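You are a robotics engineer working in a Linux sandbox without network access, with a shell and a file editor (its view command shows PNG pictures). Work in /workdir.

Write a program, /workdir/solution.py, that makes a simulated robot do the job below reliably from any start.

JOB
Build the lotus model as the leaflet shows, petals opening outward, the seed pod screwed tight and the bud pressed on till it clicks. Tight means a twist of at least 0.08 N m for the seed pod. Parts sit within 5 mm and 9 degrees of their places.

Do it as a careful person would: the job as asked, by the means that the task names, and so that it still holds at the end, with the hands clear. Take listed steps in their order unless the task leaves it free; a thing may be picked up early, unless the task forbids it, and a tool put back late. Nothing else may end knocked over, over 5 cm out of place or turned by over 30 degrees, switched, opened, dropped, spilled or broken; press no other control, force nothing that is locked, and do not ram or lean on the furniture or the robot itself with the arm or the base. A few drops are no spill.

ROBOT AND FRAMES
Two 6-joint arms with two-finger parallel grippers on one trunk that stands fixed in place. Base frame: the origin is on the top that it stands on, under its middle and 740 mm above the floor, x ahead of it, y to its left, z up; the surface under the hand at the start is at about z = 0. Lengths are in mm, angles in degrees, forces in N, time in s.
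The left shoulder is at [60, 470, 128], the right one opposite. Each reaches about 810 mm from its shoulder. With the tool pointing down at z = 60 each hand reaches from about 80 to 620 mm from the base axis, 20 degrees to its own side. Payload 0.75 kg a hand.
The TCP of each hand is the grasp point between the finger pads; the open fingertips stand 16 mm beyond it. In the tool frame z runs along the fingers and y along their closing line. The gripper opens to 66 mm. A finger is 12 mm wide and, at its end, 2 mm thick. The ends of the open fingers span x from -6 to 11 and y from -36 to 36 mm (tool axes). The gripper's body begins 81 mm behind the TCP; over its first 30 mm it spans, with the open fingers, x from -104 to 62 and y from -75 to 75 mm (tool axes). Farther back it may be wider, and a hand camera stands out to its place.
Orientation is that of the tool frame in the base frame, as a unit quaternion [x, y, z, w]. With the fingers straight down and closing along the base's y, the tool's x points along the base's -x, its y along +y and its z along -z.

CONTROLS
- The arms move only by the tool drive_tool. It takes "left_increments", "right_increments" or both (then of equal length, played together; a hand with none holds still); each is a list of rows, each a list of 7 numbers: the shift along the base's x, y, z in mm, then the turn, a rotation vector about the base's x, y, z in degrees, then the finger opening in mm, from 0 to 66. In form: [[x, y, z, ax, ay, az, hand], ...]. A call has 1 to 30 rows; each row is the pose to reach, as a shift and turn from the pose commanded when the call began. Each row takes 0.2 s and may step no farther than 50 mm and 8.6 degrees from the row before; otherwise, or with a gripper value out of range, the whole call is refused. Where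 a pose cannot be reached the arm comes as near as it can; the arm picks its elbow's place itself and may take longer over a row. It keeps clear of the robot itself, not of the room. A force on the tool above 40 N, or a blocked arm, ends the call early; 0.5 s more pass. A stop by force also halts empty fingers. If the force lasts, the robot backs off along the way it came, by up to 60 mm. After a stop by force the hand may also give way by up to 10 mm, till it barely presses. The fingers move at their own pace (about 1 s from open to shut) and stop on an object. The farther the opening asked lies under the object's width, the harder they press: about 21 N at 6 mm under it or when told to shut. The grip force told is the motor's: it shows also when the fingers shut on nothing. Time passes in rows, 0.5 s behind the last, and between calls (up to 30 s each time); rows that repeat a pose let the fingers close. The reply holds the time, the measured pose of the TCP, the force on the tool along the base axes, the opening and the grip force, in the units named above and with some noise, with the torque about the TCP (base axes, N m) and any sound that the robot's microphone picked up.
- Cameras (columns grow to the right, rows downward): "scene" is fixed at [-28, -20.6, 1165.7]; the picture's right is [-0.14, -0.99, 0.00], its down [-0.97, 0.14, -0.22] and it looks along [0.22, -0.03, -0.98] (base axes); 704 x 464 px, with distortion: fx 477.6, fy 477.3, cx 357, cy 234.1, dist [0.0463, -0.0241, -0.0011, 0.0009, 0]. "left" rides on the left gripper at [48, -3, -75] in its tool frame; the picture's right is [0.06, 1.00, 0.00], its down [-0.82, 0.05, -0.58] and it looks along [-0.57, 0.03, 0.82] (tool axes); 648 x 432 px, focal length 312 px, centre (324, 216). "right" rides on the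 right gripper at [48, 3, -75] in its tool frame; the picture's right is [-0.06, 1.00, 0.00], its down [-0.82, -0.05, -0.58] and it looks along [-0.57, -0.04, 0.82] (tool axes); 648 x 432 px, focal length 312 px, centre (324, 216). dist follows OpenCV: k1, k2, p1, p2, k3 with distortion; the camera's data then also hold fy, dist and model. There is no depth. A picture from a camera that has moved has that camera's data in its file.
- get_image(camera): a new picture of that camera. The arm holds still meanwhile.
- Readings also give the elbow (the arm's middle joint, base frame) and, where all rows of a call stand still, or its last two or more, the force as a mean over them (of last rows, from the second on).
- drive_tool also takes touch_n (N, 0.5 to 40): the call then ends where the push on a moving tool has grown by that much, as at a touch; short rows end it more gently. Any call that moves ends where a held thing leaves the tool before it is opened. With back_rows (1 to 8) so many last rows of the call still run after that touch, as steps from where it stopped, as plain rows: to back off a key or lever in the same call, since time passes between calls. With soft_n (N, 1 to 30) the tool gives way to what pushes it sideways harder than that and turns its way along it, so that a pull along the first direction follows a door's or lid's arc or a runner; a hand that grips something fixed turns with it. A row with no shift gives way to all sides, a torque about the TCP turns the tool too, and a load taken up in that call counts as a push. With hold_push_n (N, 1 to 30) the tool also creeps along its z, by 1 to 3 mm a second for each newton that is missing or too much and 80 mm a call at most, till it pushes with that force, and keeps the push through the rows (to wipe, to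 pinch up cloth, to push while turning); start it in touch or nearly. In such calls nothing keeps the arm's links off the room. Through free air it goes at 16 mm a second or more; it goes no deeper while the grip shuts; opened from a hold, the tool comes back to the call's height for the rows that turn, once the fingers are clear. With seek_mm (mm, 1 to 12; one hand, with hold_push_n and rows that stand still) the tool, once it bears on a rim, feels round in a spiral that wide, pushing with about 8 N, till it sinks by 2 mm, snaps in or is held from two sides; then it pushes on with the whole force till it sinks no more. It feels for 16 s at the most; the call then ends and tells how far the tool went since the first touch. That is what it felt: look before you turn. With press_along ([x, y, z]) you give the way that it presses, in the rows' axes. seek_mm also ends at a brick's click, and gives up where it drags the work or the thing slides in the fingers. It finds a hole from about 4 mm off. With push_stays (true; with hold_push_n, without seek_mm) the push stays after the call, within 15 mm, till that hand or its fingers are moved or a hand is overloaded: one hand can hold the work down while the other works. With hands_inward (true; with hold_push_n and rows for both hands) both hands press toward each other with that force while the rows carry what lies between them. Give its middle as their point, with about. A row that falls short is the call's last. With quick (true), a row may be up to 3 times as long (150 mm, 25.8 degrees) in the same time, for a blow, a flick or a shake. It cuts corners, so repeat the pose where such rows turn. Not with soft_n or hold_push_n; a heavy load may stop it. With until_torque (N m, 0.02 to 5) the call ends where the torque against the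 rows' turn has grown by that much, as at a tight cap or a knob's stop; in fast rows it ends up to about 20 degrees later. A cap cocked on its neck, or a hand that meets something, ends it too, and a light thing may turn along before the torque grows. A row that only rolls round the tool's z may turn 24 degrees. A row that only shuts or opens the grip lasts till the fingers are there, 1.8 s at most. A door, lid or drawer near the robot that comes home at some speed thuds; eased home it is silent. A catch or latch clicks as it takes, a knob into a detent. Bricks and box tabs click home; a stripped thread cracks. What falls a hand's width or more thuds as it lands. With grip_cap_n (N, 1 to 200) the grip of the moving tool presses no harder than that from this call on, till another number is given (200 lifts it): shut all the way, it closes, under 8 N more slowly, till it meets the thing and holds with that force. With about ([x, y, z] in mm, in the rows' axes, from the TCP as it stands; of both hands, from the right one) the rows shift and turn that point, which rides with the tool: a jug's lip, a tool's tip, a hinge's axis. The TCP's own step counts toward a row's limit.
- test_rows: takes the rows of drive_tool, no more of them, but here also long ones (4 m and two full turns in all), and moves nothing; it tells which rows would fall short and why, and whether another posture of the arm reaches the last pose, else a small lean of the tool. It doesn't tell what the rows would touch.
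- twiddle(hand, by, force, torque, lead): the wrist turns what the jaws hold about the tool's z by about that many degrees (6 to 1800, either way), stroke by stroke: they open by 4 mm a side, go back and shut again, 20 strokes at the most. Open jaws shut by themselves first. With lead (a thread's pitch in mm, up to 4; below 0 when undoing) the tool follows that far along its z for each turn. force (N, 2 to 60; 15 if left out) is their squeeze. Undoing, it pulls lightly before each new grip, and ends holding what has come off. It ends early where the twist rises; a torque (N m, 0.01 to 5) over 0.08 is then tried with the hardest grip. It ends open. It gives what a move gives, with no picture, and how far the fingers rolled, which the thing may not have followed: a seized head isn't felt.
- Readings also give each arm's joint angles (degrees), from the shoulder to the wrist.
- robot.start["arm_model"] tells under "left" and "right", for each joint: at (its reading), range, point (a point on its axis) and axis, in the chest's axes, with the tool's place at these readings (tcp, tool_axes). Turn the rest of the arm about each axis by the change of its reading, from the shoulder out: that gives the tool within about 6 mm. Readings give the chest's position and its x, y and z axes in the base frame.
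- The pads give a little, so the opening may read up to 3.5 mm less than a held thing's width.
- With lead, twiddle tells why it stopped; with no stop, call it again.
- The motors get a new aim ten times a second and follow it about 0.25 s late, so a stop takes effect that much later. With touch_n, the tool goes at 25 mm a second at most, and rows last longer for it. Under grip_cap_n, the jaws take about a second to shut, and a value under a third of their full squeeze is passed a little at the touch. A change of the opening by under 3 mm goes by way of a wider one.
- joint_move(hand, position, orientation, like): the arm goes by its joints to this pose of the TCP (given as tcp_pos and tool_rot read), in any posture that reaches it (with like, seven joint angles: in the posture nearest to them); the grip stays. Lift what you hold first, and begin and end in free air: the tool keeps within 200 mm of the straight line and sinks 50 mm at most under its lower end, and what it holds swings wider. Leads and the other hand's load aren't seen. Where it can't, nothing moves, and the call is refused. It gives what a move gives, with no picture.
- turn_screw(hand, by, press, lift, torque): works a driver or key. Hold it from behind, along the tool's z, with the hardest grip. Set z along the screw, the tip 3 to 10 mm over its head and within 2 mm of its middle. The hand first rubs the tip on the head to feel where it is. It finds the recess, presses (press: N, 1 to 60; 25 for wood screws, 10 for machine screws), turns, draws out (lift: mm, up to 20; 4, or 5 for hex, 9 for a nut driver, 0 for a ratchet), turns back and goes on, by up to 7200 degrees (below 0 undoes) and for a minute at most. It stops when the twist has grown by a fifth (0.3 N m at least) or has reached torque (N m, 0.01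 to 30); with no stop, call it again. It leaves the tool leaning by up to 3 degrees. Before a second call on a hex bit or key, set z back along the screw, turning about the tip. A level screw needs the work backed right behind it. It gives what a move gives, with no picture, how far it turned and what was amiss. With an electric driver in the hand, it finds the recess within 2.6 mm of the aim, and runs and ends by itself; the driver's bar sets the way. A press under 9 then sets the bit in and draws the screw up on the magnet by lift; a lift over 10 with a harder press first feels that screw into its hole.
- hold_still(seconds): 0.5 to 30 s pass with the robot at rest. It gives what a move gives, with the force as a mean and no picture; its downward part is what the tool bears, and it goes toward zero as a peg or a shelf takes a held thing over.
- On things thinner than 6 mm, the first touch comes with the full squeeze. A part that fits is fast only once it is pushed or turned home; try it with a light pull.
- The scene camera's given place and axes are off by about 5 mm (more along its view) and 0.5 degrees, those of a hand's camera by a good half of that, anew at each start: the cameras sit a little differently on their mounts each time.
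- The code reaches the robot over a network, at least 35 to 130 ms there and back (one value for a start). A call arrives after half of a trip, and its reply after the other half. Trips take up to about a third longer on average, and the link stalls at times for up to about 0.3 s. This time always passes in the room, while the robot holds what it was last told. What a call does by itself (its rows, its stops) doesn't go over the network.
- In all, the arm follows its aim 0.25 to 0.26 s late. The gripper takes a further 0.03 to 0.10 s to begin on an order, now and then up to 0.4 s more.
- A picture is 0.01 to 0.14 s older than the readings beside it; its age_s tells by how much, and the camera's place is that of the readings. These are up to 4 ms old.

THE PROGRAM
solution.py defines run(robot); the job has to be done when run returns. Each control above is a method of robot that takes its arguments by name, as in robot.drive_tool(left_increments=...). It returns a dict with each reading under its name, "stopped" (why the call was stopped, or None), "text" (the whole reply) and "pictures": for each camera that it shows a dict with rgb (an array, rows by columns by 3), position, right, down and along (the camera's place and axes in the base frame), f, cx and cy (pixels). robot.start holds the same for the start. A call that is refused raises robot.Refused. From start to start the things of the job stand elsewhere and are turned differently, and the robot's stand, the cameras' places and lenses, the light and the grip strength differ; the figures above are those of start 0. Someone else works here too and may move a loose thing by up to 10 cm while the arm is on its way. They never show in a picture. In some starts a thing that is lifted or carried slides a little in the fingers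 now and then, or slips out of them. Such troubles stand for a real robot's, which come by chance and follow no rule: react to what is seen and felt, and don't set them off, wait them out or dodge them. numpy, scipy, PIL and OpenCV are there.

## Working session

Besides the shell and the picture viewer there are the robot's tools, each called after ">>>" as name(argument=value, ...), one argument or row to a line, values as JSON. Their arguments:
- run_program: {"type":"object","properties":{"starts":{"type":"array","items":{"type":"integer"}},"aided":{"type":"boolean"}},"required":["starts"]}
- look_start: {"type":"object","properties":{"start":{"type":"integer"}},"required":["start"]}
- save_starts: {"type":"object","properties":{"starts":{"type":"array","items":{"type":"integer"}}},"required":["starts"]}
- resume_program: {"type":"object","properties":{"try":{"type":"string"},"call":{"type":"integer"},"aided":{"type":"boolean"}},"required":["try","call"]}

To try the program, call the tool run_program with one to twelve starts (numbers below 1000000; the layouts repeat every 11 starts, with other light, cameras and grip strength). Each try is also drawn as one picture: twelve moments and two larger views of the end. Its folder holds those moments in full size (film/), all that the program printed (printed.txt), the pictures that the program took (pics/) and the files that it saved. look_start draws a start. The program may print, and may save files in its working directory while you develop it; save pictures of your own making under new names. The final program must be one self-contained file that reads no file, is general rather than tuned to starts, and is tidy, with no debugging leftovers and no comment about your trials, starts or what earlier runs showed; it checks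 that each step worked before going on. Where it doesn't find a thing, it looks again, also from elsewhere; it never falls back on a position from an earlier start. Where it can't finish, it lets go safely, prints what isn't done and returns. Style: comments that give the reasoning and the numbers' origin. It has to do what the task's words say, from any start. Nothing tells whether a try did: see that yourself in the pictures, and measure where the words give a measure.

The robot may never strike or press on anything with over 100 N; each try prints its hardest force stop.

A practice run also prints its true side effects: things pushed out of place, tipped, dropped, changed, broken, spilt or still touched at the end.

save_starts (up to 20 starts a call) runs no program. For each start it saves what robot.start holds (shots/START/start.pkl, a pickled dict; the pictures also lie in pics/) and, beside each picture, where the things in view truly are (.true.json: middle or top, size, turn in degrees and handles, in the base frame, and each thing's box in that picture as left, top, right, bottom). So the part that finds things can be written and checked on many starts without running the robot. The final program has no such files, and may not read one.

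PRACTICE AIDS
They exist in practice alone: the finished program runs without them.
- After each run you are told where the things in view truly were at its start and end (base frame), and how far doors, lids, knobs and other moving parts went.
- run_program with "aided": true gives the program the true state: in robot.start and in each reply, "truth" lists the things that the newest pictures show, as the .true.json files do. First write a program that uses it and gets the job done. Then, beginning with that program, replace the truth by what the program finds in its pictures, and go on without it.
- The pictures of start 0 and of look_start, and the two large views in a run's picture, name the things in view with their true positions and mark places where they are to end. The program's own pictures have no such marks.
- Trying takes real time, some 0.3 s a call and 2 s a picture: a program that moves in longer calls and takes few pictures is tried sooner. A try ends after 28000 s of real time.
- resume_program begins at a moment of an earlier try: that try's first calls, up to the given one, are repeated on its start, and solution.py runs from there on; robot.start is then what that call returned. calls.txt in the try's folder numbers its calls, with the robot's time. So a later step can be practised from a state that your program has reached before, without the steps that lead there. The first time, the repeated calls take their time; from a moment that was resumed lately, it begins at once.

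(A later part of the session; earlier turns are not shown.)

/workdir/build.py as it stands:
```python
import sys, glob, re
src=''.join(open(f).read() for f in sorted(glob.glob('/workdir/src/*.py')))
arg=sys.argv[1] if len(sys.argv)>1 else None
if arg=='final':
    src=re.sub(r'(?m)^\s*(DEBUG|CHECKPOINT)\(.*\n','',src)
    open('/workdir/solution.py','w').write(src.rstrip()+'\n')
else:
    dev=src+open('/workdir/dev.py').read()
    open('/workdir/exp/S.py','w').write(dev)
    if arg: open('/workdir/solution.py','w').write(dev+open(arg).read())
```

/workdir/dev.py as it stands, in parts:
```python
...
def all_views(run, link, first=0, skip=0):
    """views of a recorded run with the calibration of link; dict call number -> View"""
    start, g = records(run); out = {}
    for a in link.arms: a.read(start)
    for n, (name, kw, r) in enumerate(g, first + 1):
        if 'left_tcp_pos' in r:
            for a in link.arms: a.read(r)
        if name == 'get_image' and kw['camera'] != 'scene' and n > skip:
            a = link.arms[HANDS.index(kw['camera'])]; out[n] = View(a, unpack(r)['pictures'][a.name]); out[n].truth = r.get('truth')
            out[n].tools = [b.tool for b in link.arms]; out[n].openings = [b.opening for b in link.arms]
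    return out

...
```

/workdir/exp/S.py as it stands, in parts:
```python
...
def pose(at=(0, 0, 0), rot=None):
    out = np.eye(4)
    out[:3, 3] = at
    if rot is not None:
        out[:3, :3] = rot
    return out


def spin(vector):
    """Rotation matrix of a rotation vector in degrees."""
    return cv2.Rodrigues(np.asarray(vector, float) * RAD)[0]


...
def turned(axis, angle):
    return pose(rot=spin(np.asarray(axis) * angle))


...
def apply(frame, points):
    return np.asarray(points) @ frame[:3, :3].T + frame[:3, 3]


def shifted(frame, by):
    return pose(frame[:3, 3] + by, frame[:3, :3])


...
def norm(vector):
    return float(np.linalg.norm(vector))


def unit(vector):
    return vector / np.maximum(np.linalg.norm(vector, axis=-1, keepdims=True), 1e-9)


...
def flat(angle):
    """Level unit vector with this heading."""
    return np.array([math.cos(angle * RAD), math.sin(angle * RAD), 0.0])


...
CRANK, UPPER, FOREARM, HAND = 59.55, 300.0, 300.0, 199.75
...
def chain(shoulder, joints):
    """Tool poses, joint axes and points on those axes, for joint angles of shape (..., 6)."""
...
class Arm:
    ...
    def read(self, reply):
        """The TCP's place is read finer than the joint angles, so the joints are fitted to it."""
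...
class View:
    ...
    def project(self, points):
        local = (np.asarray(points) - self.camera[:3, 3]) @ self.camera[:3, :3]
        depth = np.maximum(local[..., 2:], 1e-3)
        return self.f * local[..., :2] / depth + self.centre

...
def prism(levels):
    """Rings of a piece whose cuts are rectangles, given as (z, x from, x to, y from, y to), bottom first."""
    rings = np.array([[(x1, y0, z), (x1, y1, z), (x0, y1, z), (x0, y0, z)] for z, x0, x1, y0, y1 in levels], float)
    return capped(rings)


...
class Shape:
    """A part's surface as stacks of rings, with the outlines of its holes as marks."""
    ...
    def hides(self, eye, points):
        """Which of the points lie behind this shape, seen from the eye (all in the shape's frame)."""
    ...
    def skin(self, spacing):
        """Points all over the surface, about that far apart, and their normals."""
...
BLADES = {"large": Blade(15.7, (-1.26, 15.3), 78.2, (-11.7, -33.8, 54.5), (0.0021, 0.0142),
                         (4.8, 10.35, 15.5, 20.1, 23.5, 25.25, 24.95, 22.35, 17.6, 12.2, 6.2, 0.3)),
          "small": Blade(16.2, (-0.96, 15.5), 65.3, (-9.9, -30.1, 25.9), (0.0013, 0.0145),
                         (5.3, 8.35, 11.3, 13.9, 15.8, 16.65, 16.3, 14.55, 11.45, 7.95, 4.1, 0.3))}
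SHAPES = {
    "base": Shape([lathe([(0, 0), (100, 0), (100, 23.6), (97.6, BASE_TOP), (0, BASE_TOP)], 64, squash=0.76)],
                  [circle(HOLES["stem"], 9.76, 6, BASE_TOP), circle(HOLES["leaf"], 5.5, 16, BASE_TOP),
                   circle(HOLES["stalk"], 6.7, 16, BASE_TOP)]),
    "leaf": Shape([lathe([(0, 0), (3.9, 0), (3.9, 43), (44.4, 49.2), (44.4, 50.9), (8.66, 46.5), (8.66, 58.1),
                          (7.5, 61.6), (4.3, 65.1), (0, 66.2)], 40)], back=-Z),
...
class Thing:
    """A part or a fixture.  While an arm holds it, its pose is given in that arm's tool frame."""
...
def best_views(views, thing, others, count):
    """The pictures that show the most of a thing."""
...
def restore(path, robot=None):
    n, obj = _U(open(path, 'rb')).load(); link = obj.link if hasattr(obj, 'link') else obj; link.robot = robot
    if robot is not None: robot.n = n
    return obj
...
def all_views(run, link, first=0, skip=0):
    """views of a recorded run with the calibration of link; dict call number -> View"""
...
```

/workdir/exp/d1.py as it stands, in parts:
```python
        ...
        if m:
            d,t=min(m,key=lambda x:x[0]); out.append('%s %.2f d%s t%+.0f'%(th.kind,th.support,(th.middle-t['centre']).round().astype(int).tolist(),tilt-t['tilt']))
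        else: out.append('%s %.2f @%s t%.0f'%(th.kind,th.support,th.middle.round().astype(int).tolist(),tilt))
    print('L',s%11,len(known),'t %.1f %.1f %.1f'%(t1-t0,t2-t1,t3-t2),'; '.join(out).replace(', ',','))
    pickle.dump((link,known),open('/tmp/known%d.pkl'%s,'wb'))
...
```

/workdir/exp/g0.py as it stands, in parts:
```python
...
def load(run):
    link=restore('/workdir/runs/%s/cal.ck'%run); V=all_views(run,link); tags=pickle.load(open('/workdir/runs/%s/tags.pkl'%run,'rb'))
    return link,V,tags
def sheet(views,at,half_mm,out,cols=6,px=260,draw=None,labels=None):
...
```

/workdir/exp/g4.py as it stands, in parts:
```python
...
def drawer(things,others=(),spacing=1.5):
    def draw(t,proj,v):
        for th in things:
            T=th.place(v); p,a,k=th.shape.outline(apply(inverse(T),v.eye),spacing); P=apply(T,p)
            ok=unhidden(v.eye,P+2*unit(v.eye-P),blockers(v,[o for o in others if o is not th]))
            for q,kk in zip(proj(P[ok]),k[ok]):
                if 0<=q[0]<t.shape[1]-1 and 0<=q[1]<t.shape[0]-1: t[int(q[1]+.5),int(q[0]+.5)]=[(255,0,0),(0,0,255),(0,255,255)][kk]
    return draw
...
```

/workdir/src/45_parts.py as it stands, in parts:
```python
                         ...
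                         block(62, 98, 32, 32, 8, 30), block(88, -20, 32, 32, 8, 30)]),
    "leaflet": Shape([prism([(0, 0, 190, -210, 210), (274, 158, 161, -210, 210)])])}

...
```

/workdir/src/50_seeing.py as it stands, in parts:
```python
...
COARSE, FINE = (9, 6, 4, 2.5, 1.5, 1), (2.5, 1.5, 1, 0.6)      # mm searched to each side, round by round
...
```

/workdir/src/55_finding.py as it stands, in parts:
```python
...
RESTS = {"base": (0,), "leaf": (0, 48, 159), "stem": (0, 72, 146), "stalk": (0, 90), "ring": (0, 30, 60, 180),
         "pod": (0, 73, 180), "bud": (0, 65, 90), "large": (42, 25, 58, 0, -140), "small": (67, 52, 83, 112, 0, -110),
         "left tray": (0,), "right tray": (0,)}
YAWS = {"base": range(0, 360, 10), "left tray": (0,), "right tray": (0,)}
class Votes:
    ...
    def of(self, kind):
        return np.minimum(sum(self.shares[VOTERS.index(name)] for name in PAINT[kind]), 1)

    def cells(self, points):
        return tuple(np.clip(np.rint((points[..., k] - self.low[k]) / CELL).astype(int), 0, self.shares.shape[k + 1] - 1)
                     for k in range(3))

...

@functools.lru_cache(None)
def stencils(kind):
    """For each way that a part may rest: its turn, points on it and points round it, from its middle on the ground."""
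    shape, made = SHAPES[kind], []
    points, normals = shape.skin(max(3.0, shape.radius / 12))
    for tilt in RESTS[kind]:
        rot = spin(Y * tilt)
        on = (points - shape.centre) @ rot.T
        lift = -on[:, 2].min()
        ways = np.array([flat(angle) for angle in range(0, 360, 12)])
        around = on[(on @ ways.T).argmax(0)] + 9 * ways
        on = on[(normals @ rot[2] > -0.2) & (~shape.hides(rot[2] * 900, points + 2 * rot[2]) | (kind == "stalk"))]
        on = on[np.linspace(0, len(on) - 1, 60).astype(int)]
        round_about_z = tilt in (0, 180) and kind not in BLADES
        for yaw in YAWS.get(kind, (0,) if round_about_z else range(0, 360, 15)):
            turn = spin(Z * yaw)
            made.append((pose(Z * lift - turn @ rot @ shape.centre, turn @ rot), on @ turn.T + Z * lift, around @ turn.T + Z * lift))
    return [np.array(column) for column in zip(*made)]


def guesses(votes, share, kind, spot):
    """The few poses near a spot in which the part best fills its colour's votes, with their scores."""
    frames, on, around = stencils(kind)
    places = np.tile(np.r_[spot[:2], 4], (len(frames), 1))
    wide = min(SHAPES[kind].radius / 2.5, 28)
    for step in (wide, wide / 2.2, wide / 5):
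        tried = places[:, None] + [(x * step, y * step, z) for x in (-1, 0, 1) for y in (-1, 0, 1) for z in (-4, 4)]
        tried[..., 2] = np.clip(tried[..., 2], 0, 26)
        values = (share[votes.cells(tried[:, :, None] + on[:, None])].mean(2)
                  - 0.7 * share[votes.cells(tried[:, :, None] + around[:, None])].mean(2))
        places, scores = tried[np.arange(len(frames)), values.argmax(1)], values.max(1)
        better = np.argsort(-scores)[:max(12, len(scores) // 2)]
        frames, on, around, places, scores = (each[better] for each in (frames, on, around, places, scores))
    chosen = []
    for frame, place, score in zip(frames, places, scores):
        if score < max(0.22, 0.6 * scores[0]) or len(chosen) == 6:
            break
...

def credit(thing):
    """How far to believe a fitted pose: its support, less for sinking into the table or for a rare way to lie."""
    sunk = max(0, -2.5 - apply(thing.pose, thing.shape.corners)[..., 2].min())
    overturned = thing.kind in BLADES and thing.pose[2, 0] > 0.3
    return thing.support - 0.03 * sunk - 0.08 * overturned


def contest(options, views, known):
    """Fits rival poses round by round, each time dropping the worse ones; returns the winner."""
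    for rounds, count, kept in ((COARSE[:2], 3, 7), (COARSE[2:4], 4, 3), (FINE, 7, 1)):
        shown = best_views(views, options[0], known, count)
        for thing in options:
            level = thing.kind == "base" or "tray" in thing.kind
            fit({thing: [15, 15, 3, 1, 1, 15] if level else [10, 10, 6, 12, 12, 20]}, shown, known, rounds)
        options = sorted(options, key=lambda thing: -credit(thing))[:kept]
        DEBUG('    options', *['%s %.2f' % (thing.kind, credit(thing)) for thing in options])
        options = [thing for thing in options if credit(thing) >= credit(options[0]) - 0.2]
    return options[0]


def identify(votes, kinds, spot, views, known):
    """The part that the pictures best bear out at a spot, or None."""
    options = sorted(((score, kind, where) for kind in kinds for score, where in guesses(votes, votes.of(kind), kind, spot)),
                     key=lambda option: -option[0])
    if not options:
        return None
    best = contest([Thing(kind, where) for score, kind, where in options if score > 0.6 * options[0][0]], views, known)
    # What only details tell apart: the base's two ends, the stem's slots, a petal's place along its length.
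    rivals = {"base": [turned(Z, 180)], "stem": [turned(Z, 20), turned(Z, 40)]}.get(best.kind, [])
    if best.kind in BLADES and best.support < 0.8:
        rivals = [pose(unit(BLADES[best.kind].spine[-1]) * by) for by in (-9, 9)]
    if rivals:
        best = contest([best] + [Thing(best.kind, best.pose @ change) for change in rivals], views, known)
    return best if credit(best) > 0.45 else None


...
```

```bash
cd /workdir && python3 - <<'E'
s=open('/workdir/src/55_finding.py').read()
a=s.index('@functools.lru_cache(None)\ndef stencils'); b=s.index('def credit(')
s=s[:a]+'''@functools.lru_cache(None)
def stencils(kind, tilt):
    """For a part resting at this tilt, at each yaw: its pose, points on it and points round it, about its middle."""
    shape, rot = SHAPES[kind], spin(Y * tilt)
    points, normals = shape.skin(max(3.0, shape.radius / 12))
    on = (points - shape.centre) @ rot.T
    lift = -on[:, 2].min() * Z
    ways = np.array([flat(angle) for angle in range(0, 360, 12)])
    around = on[(on @ ways.T).argmax(0)] + 9 * ways
    on = on[(normals @ rot[2] > -0.2) & (~shape.hides(rot[2] * 900, points + 2 * rot[2]) | (kind == "stalk"))]
    on = on[np.linspace(0, len(on) - 1, 60).astype(int)]
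    yaws = YAWS.get(kind, (0,) if tilt in (0, 180) and kind not in BLADES else range(0, 360, 15))
    turns = [spin(Z * yaw) for yaw in yaws]
    return (np.array([pose(lift - turn @ rot @ shape.centre, turn @ rot) for turn in turns]),
            np.array([on @ turn.T + lift for turn in turns]), np.array([around @ turn.T + lift for turn in turns]))


def guesses(votes, kind, spot):
    """For each way to rest, the poses near a spot in which the part best fills its colour's votes, with scores."""
    share, wide, chosen = votes.of(kind), min(SHAPES[kind].radius / 2.5, 28), []
    for tilt in RESTS[kind]:
        frames, on, around = stencils(kind, tilt)
        places = np.tile(np.r_[spot[:2], 4], (len(frames), 1))
        for step in (wide, wide, wide / 2.2, wide / 5):
            tried = places[:, None] + [(x * step, y * step, z) for x in (-1, 0, 1) for y in (-1, 0, 1) for z in (-4, 4)]
            tried[..., 2] = np.clip(tried[..., 2], 0, 26)
            values = (share[votes.cells(tried[:, :, None] + on[:, None])].mean(2)
                      - 0.7 * share[votes.cells(tried[:, :, None] + around[:, None])].mean(2))
            places, scores = tried[np.arange(len(frames)), values.argmax(1)], values.max(1)
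        opposite = np.where(frames[:, :2, 1] @ frames[scores.argmax(), :2, 1] < -0.5, scores, -1)
        for k in {scores.argmax(), opposite.argmax() if opposite.max() > 0 else scores.argmax()}:
            chosen.append((scores[k] + 0.04 * (tilt == RESTS[kind][0]), kind, shifted(frames[k], places[k])))
    return sorted(chosen, key=lambda guess: -guess[0])[:6]


'''+s[b:]
s=s.replace('''    options = sorted(((score, kind, where) for kind in kinds for score, where in guesses(votes, votes.of(kind), kind, spot)),
                     key=lambda option: -option[0])
    if not options:
        return None
''','''    options = sorted((guess for kind in kinds for guess in guesses(votes, kind, spot)), key=lambda guess: -guess[0])
    if options[0][0] < 0.25:
        return None
''')
s=s.replace('''    # What only details tell apart: the base's two ends, the stem's slots, a petal's place along its length.
    rivals = {"base": [turned(Z, 180)], "stem": [turned(Z, 20), turned(Z, 40)]}.get(best.kind, [])
    if best.kind in BLADES and best.support < 0.8:
        rivals = [pose(unit(BLADES[best.kind].spine[-1]) * by) for by in (-9, 9)]
    if rivals:
        best = contest([best] + [Thing(best.kind, best.pose @ change) for change in rivals], views, known)
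    return best if credit(best) > 0.45 else None
''','''    best = settle_doubts(best, views, known)
    return best if credit(best) > 0.42 else None


def settle_doubts(thing, views, known):
    """Tries the poses that only details tell from this one: the base's ends, the stem's slots, a petal's faces."""
    changes = {"base": [turned(Z, 180)], "stem": [turned(Z, 20), turned(Z, 40)]}.get(thing.kind, [])
    if thing.kind in BLADES:
        spine = BLADES[thing.kind].spine
        along, middle = unit(spine[-1] - spine[10]), spine[50] * 0.4 + (spine[0] + spine[-1]) * 0.3
        changes = [pose(middle) @ turned(along, 180) @ pose(-middle)]
        if thing.support < 0.75:
            changes += [pose(along * 10), pose(along * -10), pose(middle) @ turned(np.cross(along, Y), 180) @ pose(-middle)]
    return contest([thing] + [Thing(thing.kind, thing.pose @ change) for change in changes], views, known) if changes else thing
''')
s=s.replace('''    """How far to believe a fitted pose: its support, less for sinking into the table or for a rare way to lie."""
    sunk = max(0, -2.5 - apply(thing.pose, thing.shape.corners)[..., 2].min())
    overturned = thing.kind in BLADES and thing.pose[2, 0] > 0.3
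    return thing.support - 0.03 * sunk - 0.08 * overturned''','''    """How far to believe a fitted pose: its support, less for sinking into the table."""
    return thing.support - 0.03 * max(0, -3 - apply(thing.pose, thing.shape.corners)[..., 2].min())''')
s=s.replace('"large": (42, 25, 58, 0, -140), "small": (67, 52, 83, 112, 0, -110)','"large": (42, 22, 60, 0), "small": (67, 48, 86, 0)')
open('/workdir/src/55_finding.py','w').write(s)
s=open('/workdir/exp/d1.py').read()
s=s.replace("""            d,t=min(m,key=lambda x:x[0]); out.append(""","""            d,t=min(m,key=lambda x:x[0]); used.append(t)
            if verbose or th.support<.6 or abs(tilt-t['tilt'])>3 or norm(th.middle-t['centre']-off)>6: out.append(""").replace("out=[]","out=[]; used=[]; off=[th for th in known if th.kind=='base'][0].middle-[t for t in tr if 'base' in t['name']][0]['centre']")
s=s.replace("        else: out.append","        elif th.support<.6 or th.kind in('pod','bud'): out.append").replace("    print('L'","    out+=['MISSED %s %s'%(t['name'],t['centre']) for t in tr if not any(t is u for u in used)]\n    print('L'")
open('/workdir/exp/d1.py','w').write(s)
E
python3 build.py; cd exp; export OMP_NUM_THREADS=1 OPENBLAS_NUM_THREADS=1; (python3 d1.py 11 12 13 14 15 16 > /tmp/o1 &  python3 d1.py 17 18 19 20 21 > /tmp/o2; wait); cat /tmp/o1 /tmp/o2
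```

```text
L 0 22 t 0.2 8.2 13.5 leaflet 0.50 @[537,-109,142] t0; pod 0.76 @[368,-89,16] t0; bud 0.71 @[354,-161,14] t101
L 1 22 t 0.2 7.2 10.3 leaflet 0.49 @[622,90,141] t0; stalk 0.71 d[9,1,6] t+0; pod 0.80 @[365,181,13] t75; bud 0.64 @[475,55,29] t0
L 2 22 t 0.2 5.7 13.8 leaflet 0.33 @[612,-36,131] t0; base 0.55 d[3,3,1] t+0; pod 0.83 @[324,451,18] t1; ring 0.47 d[4,2,0] t+0; small 0.61 d[29,5,0] t-5; bud 0.56 @[257,-247,38] t1
L 3 22 t 0.1 7.1 13.1 leaflet 0.38 @[620,54,138] t0; pod 0.88 @[483,278,12] t77; large 0.59 d[6,-2,-2] t-1; bud 0.64 @[139,-113,29] t1
L 4 21 t 0.1 4.9 7.7 leaflet 0.48 @[607,50,141] t0; pod 0.85 @[199,22,15] t1; bud 0.71 @[363,-28,15] t89
L 5 21 t 0.1 6.4 9.8 leaflet 0.42 @[616,57,140] t0; pod 0.89 @[335,446,23] t1; small 0.54 d[-119,639,1] t+22; bud 0.71 @[451,-177,39] t1; MISSED large petal [200.0,556.0,3.0]; MISSED small petal [338.0,-406.0,3.0]
L 6 22 t 0.2 9.0 13.8 leaflet 0.51 @[624,-32,140] t0; base 0.56 d[7,1,-1] t+1; pod 0.76 @[174,187,17] t2; ring 0.52 d[9,3,-2] t+1; bud 0.57 @[337,-405,21] t100
L 7 22 t 0.2 7.1 11.9 leaflet 0.20 @[615,68,132] t1; pod 0.85 @[216,209,16] t1; bud 0.70 @[229,-108,29] t1
L 8 22 t 0.1 4.6 9.4 leaflet 0.48 @[615,39,141] t0; pod 0.80 @[421,350,23] t0; bud 0.74 @[186,-219,30] t0
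L 9 21 t 0.1 7.1 12.4 leaflet 0.43 @[599,-1,140] t0; pod 0.79 @[103,351,16] t1; ring 0.56 d[0,1,-1] t+2; bud 0.67 @[183,-99,29] t0
L 10 22 t 0.1 7.4 9.9 leaflet 0.35 @[616,16,141] t0; pod 0.80 @[179,209,16] t0; bud 0.64 @[189,-41,30] t1
```

```bash
cd /workdir/exp; export OMP_NUM_THREADS=1 OPENBLAS_NUM_THREADS=1; python3 d1.py 15 | head -12 | cut -c1-170;  python3 d1.py 20 | head -10 | cut -c1-170; cat > d2.py <<'E'
from g4 import *
ims=[]
for s,at in ((13,(206,-460,3)),(13,(341,-516,3)),(16,(200,556,3))):
    link,known=pickle.load(open('/tmp/known%d.pkl'%s,'rb')); th=min(known,key=lambda t:norm(t.middle-at))
    vs=best_views(link.views,th,known,7); print(th.kind,th.middle,th.support,len(vs))
    sheet(vs,th.middle,70,'/tmp/x.png',cols=7,px=220,draw=drawer([th],known)); ims.append(cv2.imread('/tmp/x.png'))
cv2.imwrite('../v/a.png',np.vstack(ims))
E
python3 d2.py
```

```text
   spot wood [ 348. -256.    0.] 0.87
     options right tray 0.62 left tray 0.50
     options right tray 0.53 left tray 0.43
     options right tray 0.69
   spot wood [352. 336.   0.] 0.85
     options left tray 0.29
     options left tray 0.21
     options left tray 0.27
   spot blue [384.  72.  20.] 0.94
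     options base 0.84 base 0.70
     options base 0.71 base 0.60
     options base 0.65
   spot wood [340. 260.   0.] 0.85
     options left tray 0.68 right tray 0.51
     options left tray 0.60 right tray 0.46
     options left tray 0.78
   spot wood [ 344. -340.    0.] 0.84
     options right tray 0.23
     options right tray 0.19
     options right tray 0.26
   spot wood [308. 680.  28.] 0.75
     options right tray 0.27
small [ 211.27 -457.47    4.39] 0.7857289067066454 4
small [ 347.04 -512.83    4.26] 0.819692291825522 6
small [193.03 567.42  10.86] 0.5389550747553068 6Traceback (most recent call last):
  File "/workdir/exp/d1.py", line 9, in <module>
    known+=search(['left tray','right tray','base','leaf','stem','stalk'],V,known,(0,-680,0),(660,680,150)); t2=time.process_time()
           ~~~~~~^^^^^^^^^^^^^^^^^^^^^^^^^^^^^^^^^^^^^^^^^^^^^^^^^^^^^^^^^^^^^^^^^^^^^^^^^^^^^^^^^^^^^^^^^^
  File "/workdir/exp/S.py", line 1141, in search
    thing = identify(votes, kinds(), spot, views, known + found)
  File "/workdir/exp/S.py", line 1109, in identify
    best = settle_doubts(best, views, known)
  File "/workdir/exp/S.py", line 1122, in settle_doubts
    return contest([thing] + [Thing(thing.kind, thing.pose @ change) for change in changes], views, known) if changes else thing
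           ~~~~~~~^^^^^^^^^^^^^^^^^^^^^^^^^^^^^^^^^^^^^^^^^^^^^^^^^^^^^^^^^^^^^^^^^^^^^^^^^^^^^^^^^^^^^^^^
  File "/workdir/exp/S.py", line 1098, in contest
    DEBUG('    options', *['%s %.2f' % (thing.kind, credit(thing)) for thing in options])
    ~~~~~^^^^^^^^^^^^^^^^^^^^^^^^^^^^^^^^^^^^^^^^^^^^^^^^^^^^^^^^^^^^^^^^^^^^^^^^^^^^^^^^
  File "/workdir/exp/S.py", line 1171, in DEBUG
    print(t, tag, *[np.round(x, 2) if isinstance(x, (float, np.floating)) else x for x in a], *['%s=%s' % (n, np.round(v, 2) if isinstance(v, (float, np.floating)) else v) for n, v in k.items()], flush=True)
    ~~~~~^^^^^^^^^^^^^^^^^^^^^^^^^^^^^^^^^^^^^^^^^^^^^^^^^^^^^^^^^^^^^^^^^^^^^^^^^^^^^^^^^^^^^^^^^^^^^^^^^^^^^^^^^^^^^^^^^^^^^^^^^^^^^^^^^^^^^^^^^^^^^^^^^^^^^^^^^^^^^^^^^^^^^^^^^^^^^^^^^^^^^^^^^^^^^^^^^^^^^^
BrokenPipeError: [Errno 32] Broken pipe
Exception ignored on flushing sys.stdout:
BrokenPipeError: [Errno 32] Broken pipe
Traceback (most recent call last):
  File "/workdir/exp/d1.py", line 9, in <module>
    known+=search(['left tray','right tray','base','leaf','stem','stalk'],V,known,(0,-680,0),(660,680,150)); t2=time.process_time()
           ~~~~~~^^^^^^^^^^^^^^^^^^^^^^^^^^^^^^^^^^^^^^^^^^^^^^^^^^^^^^^^^^^^^^^^^^^^^^^^^^^^^^^^^^^^^^^^^^
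  File "/workdir/exp/S.py", line 1141, in search
    thing = identify(votes, kinds(), spot, views, known + found)
  File "/workdir/exp/S.py", line 1108, in identify
    best = contest([Thing(kind, where) for score, kind, where in options if score > 0.6 * options[0][0]], views, known)
  File "/workdir/exp/S.py", line 1098, in contest
    DEBUG('    options', *['%s %.2f' % (thing.kind, credit(thing)) for thing in options])
    ~~~~~^^^^^^^^^^^^^^^^^^^^^^^^^^^^^^^^^^^^^^^^^^^^^^^^^^^^^^^^^^^^^^^^^^^^^^^^^^^^^^^^
  File "/workdir/exp/S.py", line 1171, in DEBUG
    print(t, tag, *[np.round(x, 2) if isinstance(x, (float, np.floating)) else x for x in a], *['%s=%s' % (n, np.round(v, 2) if isinstance(v, (float, np.floating)) else v) for n, v in k.items()], flush=True)
    ~~~~~^^^^^^^^^^^^^^^^^^^^^^^^^^^^^^^^^^^^^^^^^^^^^^^^^^^^^^^^^^^^^^^^^^^^^^^^^^^^^^^^^^^^^^^^^^^^^^^^^^^^^^^^^^^^^^^^^^^^^^^^^^^^^^^^^^^^^^^^^^^^^^^^^^^^^^^^^^^^^^^^^^^^^^^^^^^^^^^^^^^^^^^^^^^^^^^^^^^^^^
BrokenPipeError: [Errno 32] Broken pipe
Exception ignored on flushing sys.stdout:
BrokenPipeError: [Errno 32] Broken pipe
```

View /workdir/v/a.png

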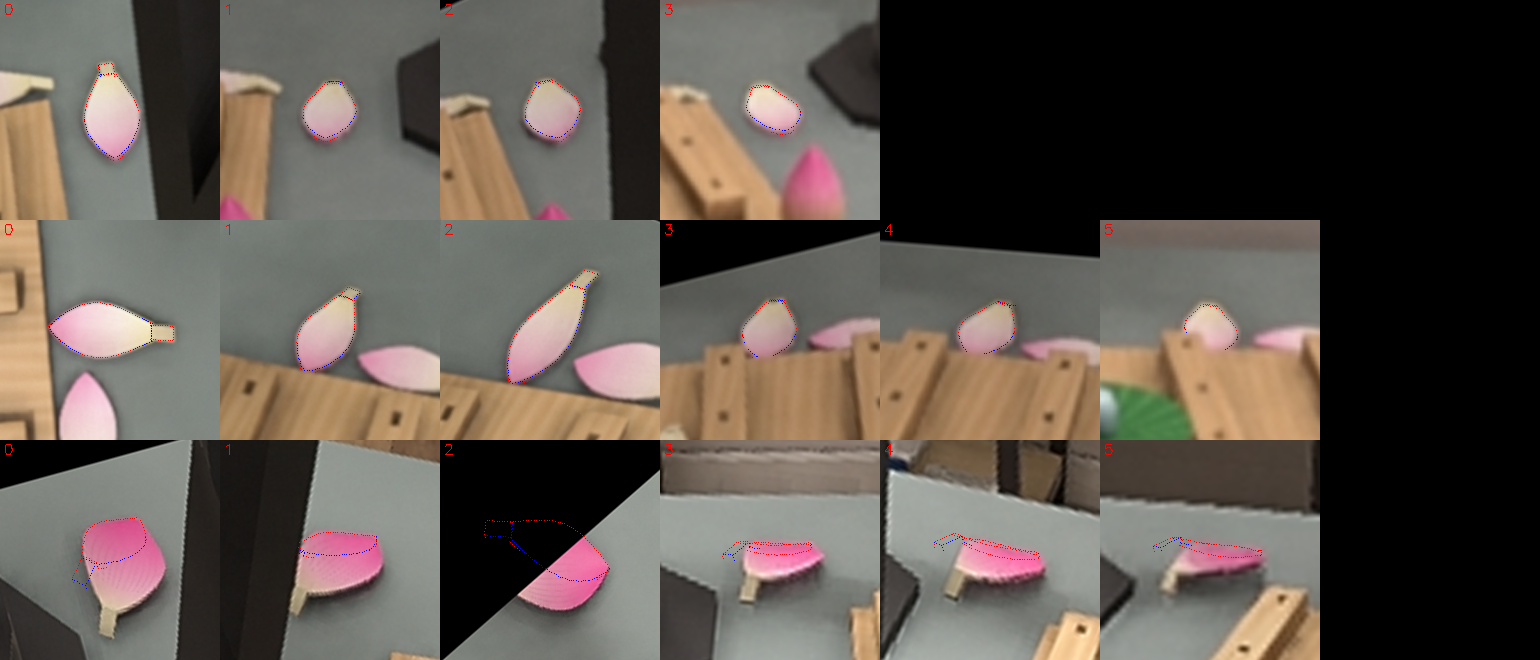

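```bash
cd /workdir && python3 - <<'E'
s=open('/workdir/src/55_finding.py').read()
s=s.replace('''    for rounds, count, kept in ((COARSE[:2], 3, 7), (COARSE[2:4], 4, 3), (FINE, 7, 1)):
''','''    widest = (20, 14) if "tray" in options[0].kind else ()
    for rounds, count, kept in ((widest + COARSE[:2], 3, 7), (COARSE[2:4], 4, 3), (FINE, 7, 1)):
''')
s=s.replace('''{"base": [turned(Z, 180)], "stem": [turned(Z, 20), turned(Z, 40)]}.get(thing.kind, [])''','''{"base": [turned(Z, 180)], "stem": [turned(Z, 20), turned(Z, 40)],
               "stalk": [pose(Z * -8), pose(Z * 8)]}.get(thing.kind, [])''')
open('/workdir/src/55_finding.py','w').write(s)
E
python3 build.py; cd exp; export OMP_NUM_THREADS=1 OPENBLAS_NUM_THREADS=1; (python3 d1.py 12 15  > /tmp/o1 &  python3 d1.py 20 13 > /tmp/o2; wait); cat /tmp/o1 /tmp/o2
python3 - <<'E'
from g0 import *
link,V,tags=load('008_start0'); ns=[n for n in tags if tags[n]=='hand']; print(ns)
t=[cv2.resize(V[n].rgb[...,::-1],None,fx=.8,fy=.8) for n in ns[:9]]
while len(t)%3: t.append(t[0]*0)
cv2.imwrite('../v/a.png',np.vstack([np.hstack(t[i:i+3]) for i in range(0,len(t),3)]))
E
```

```text
L 1 22 t 0.1 7.0 12.7 leaflet 0.49 @[622,90,141] t0; pod 0.80 @[365,181,13] t75; bud 0.64 @[475,55,29] t0
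L 4 22 t 0.2 6.6 11.3 leaflet 0.48 @[607,50,141] t0; pod 0.85 @[199,22,15] t1; bud 0.71 @[363,-28,15] t89
L 9 21 t 0.2 8.3 11.7 leaflet 0.43 @[599,-1,140] t0; pod 0.79 @[103,351,16] t1; ring 0.56 d[0,1,-1] t+2; bud 0.67 @[183,-99,29] t0
L 2 22 t 0.1 5.5 13.0 leaflet 0.33 @[612,-36,131] t0; base 0.55 d[3,3,1] t+0; pod 0.83 @[324,451,18] t1; ring 0.47 d[4,2,0] t+0; small 0.61 d[29,5,0] t-5; bud 0.56 @[257,-247,38] t1
[]Traceback (most recent call last):
  File "<stdin>", line 5, in <module>
    return _nx.concatenate(arrs, 0, dtype=dtype, casting=casting)
           ~~~~~~~~~~~~~~~^^^^^^^^^^^^^^^^^^^^^^^^^^^^^^^^^^^^^^^
ValueError: need at least one array to concatenate
```

View /workdir/v/a.png

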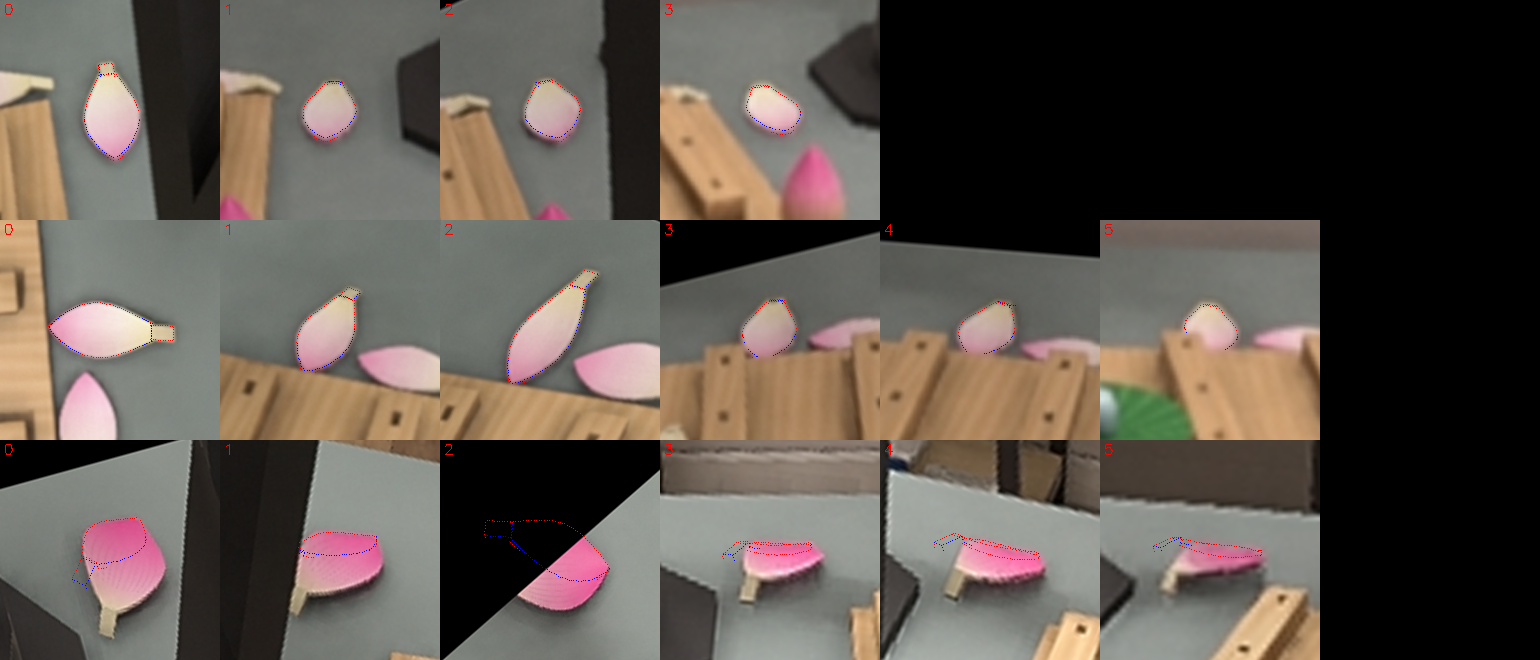

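```bash
cd /workdir && cat > src/60_room.py <<'E'


# ---------------------------------------------------------------- keeping clear

def beads(start, end, radius, count):
    return [(*point, radius) for point in np.linspace(start, end, count)]


@functools.lru_cache(None)
def hand_balls(opening):
    """Balls (x, y, z, radius) in the tool frame that fill the fingers and the hand's body."""
    balls = []
    for z in (15, 12, 8, 3, -3, -11, -21, -34, -50, -66):
        low, high, pad, thick = finger_cut(z)
        radius = max(1.2, 0.55 * thick)
        for side in (-1, 1):
            y = side * (opening / 2 + pad + thick / 2)
            balls += beads((low + 0.8 * radius, y, z), (high - 0.8 * radius, y, z), radius, 4 if z > 10 else 3)
    for x in (-17, 13):                                              # the rail that the fingers run on
        balls += beads((x, -60, -98), (x, 60, -98), 22, 5)
    for z in (-102, -132):                                           # the motor, on the side away from the camera
        balls += beads((-86, 0, z), (-40, 0, z), 26, 3)
    balls += [(50, 0, -80, 16), (42, 0, -104, 20)]                   # the camera
    balls += beads((0, 0, -135), (0, 0, -200), 38, 3)
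    return np.array(balls, float)


def arm_balls(arm, joints):
    """Balls along the upper arm and forearm, for joint angles of shape (n, 6)."""
    _, axes, points = chain(arm.shoulder, joints + arm.offsets)
    shoulder, elbow, wrist = points[:, 1], points[:, 2], points[:, 4]
    ahead = np.cross(axes[:, 1], unit(elbow - shoulder))
    bend = elbow - CRANK * unit(ahead + unit(elbow - shoulder) * CRANK / UPPER)
    upper = np.linspace(shoulder, bend, 7, axis=1)[:, 2:]
    lower = np.linspace(elbow, wrist, 8, axis=1)
    return np.concatenate([upper, lower], 1), np.r_[[42] * 4, 48, 52, 45, 42, 42, 40, 40, 40, 42]
E
python3 - <<'E'
s=open('/workdir/src/45_parts.py').read()
a=s.index('@functools.lru_cache(None)\ndef fingers')
s=s[:a]+'''def finger_cut(z):
    """A finger's cut at this height in the tool frame: x from, x to, how far its pad falls back, its thickness."""
    back = 16 - z
    return -2 - 0.32 * back, 8.2 + 0.28 * back, 0.09 * back, np.interp(back, (0, 24, 46, 68, 82), (1.7, 10, 17.5, 21, 24))


@functools.lru_cache(None)
def fingers(opening):
    """The two fingers in the tool frame: they taper to 10 x 1.7 mm, and their pads toe in by 5 degrees."""
    cuts = [(z, *finger_cut(z)) for z in (-66, -52, -30, -8, 16)]
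    rings = prism([(z, low, high, opening / 2 + pad, opening / 2 + pad + thick) for z, low, high, pad, thick in cuts])
    return Shape([rings, (rings * [1, -1, 1])[:, ::-1]])
'''
open('/workdir/src/45_parts.py','w').write(s)
E
python3 build.py; cd exp; export OMP_NUM_THREADS=1 OPENBLAS_NUM_THREADS=1; cat > m14.py <<'E'
from g4 import *
tiles=[]
for run in ('008_start2','008_start6'):
    link=restore('/workdir/runs/%s/cal.ck'%run)
    for a in link.arms: a.link=link
    V=all_views(run,link); tags=pickle.load(open('/workdir/runs/%s/tags.pkl'%run,'rb'))
    ns=[n for n in tags if tags[n]=='hand']; print(ns)
    for n in ns:
        v=V[n]; o=[a for a in link.arms if a is not v.arm][0]; j,op=v.hands[o]; t=v.rgb.copy(); t=(255*(t/255)**.6).astype(np.uint8)
        b=hand_balls(round(op)); P=apply(v.tools[o],b[:,:3]); r=b[:,3]; A,ra=arm_balls(o,j[None]); P=np.vstack([P,A[0]]); r=np.r_[r,ra]
        m=np.zeros(t.shape[:2],np.uint8)
        for p,rr in zip(P,r):
            d=unit(p-v.eye); e1=unit(np.cross(d,Z+.01)); e2=np.cross(d,e1); a=np.linspace(0,6.28,20)[:,None]
            if (p-v.eye)@v.camera[:3,2]>rr+10: cv2.fillConvexPoly(m,v.project(p+rr*(np.cos(a)*e1+np.sin(a)*e2)).astype(np.int32),1)
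        t[cv2.morphologyEx(m,cv2.MORPH_GRADIENT,np.ones((2,2)))>0]=(255,0,0); tiles.append(cv2.resize(t[::-1,::-1,::-1],None,fx=.8,fy=.8,interpolation=cv2.INTER_AREA))
tiles=tiles[:12]
while len(tiles)%3: tiles.append(tiles[0]*0)
cv2.imwrite('../v/a.png',np.vstack([np.hstack(tiles[i:i+3]) for i in range(0,len(tiles),3)]))
E
python3 m14.py; python3 d1.py 20 > /tmp/o1; head -10 /tmp/o1 | cut -c1-150; cp ../v/a.png ../v/b.png;  python3 m14.py
```

```text
[]
[244, 246, 249, 251, 254, 256, 261, 263, 266, 268, 271, 273, 278, 280, 283, 285, 288, 290, 293, 295]
   spot wood [340. 260.   0.] 0.85
     options left tray 0.67 right tray 0.51
     options left tray 0.60 right tray 0.46
     options left tray 0.78
   spot wood [ 344. -340.    0.] 0.84
     options right tray 0.29
     options right tray 0.24
     options right tray 0.31
   spot wood [308. 680.  28.] 0.75
     options right tray 0.27
[]
[244, 246, 249, 251, 254, 256, 261, 263, 266, 268, 271, 273, 278, 280, 283, 285, 288, 290, 293, 295]Traceback (most recent call last):
  File "/workdir/exp/m14.py", line 10, in <module>
    b=hand_balls(round(op)); P=apply(v.tools[o],b[:,:3]); r=b[:,3]; A,ra=arm_balls(o,j[None]); P=np.vstack([P,A[0]]); r=np.r_[r,ra]
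                                     ~~~~~~~^^^
TypeError: list indices must be integers or slices, not Arm
Traceback (most recent call last):
  File "/workdir/exp/m14.py", line 10, in <module>
    b=hand_balls(round(op)); P=apply(v.tools[o],b[:,:3]); r=b[:,3]; A,ra=arm_balls(o,j[None]); P=np.vstack([P,A[0]]); r=np.r_[r,ra]
                                     ~~~~~~~^^^
TypeError: list indices must be integers or slices, not Arm
```

View /workdir/v/a.png

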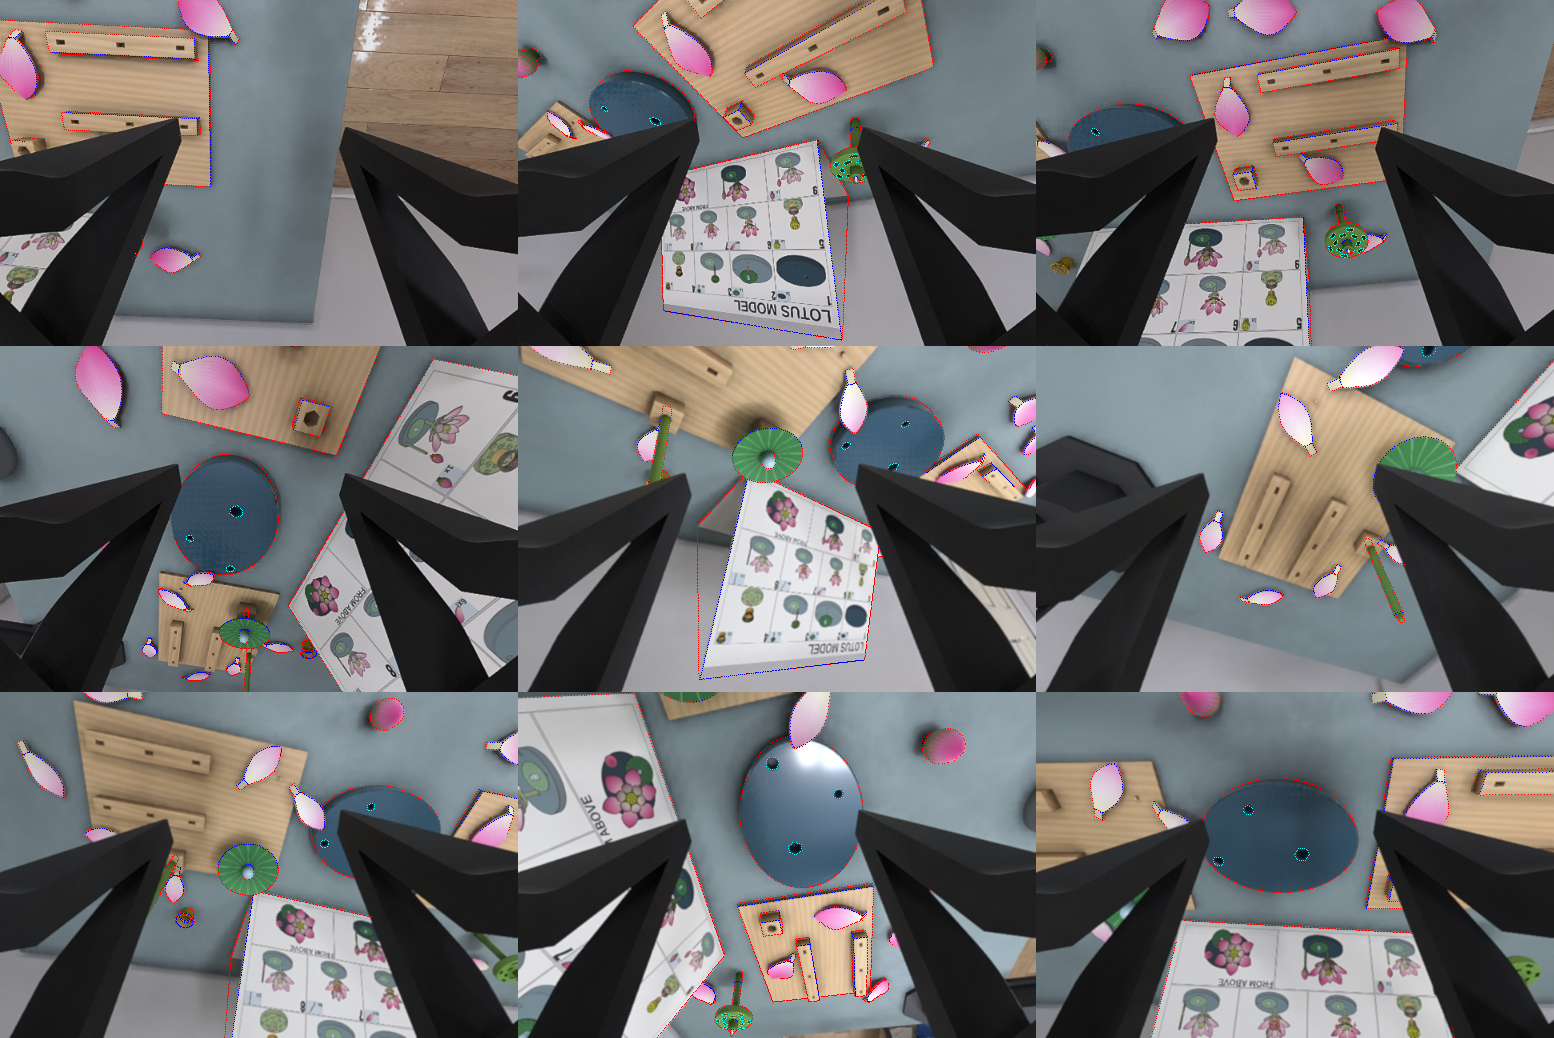

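```bash
cd /workdir && python3 - <<'E'
s=open('/workdir/src/55_finding.py').read()
s=s.replace('''    if thing.kind in BLADES:
        spine''','''    if "tray" in thing.kind and thing.support < 0.55:
        changes = [pose(flat(angle) * 24) for angle in range(0, 360, 60)]
    if thing.kind in BLADES:
        spine''')
open('/workdir/src/55_finding.py','w').write(s)
s=open('/workdir/src/45_parts.py').read()
s=s.replace('(274, 158, 161, -210, 210)','(267, 154, 157, -210, 210)')
open('/workdir/src/45_parts.py','w').write(s)
s=open('/workdir/dev.py').read()
s=s.replace("            out[n].tools = [b.tool for b in link.arms]; out[n].openings = [b.opening for b in link.arms]\n","")
open('/workdir/dev.py','w').write(s)
E
python3 build.py; cd exp; export OMP_NUM_THREADS=1 OPENBLAS_NUM_THREADS=1;  python3 d1.py 20 > /tmp/o1; head -14 /tmp/o1 | cut -c1-150; sed -i 's/tiles=tiles\[:12\]/tiles=tiles[::2]+tiles[1::9][:2]/' m14.py; python3 m14.py
```

```text
   spot wood [340. 260.   0.] 0.85
     options left tray 0.67 right tray 0.51
     options left tray 0.60 right tray 0.46
     options left tray 0.78
   spot wood [ 344. -340.    0.] 0.84
     options right tray 0.29
     options right tray 0.24
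     options right tray 0.31
     options right tray 0.57 right tray 0.57 right tray 0.57 right tray 0.29 right tray 0.29 right tray 0.25 right tray 0.22
     options right tray 0.53 right tray 0.53 right tray 0.53
     options right tray 0.63
   spot blue [340. -20.  28.] 0.93
     options base 0.75 base 0.59
     options base 0.64 base 0.56
[]
[244, 246, 249, 251, 254, 256, 261, 263, 266, 268, 271, 273, 278, 280, 283, 285, 288, 290, 293, 295]
```

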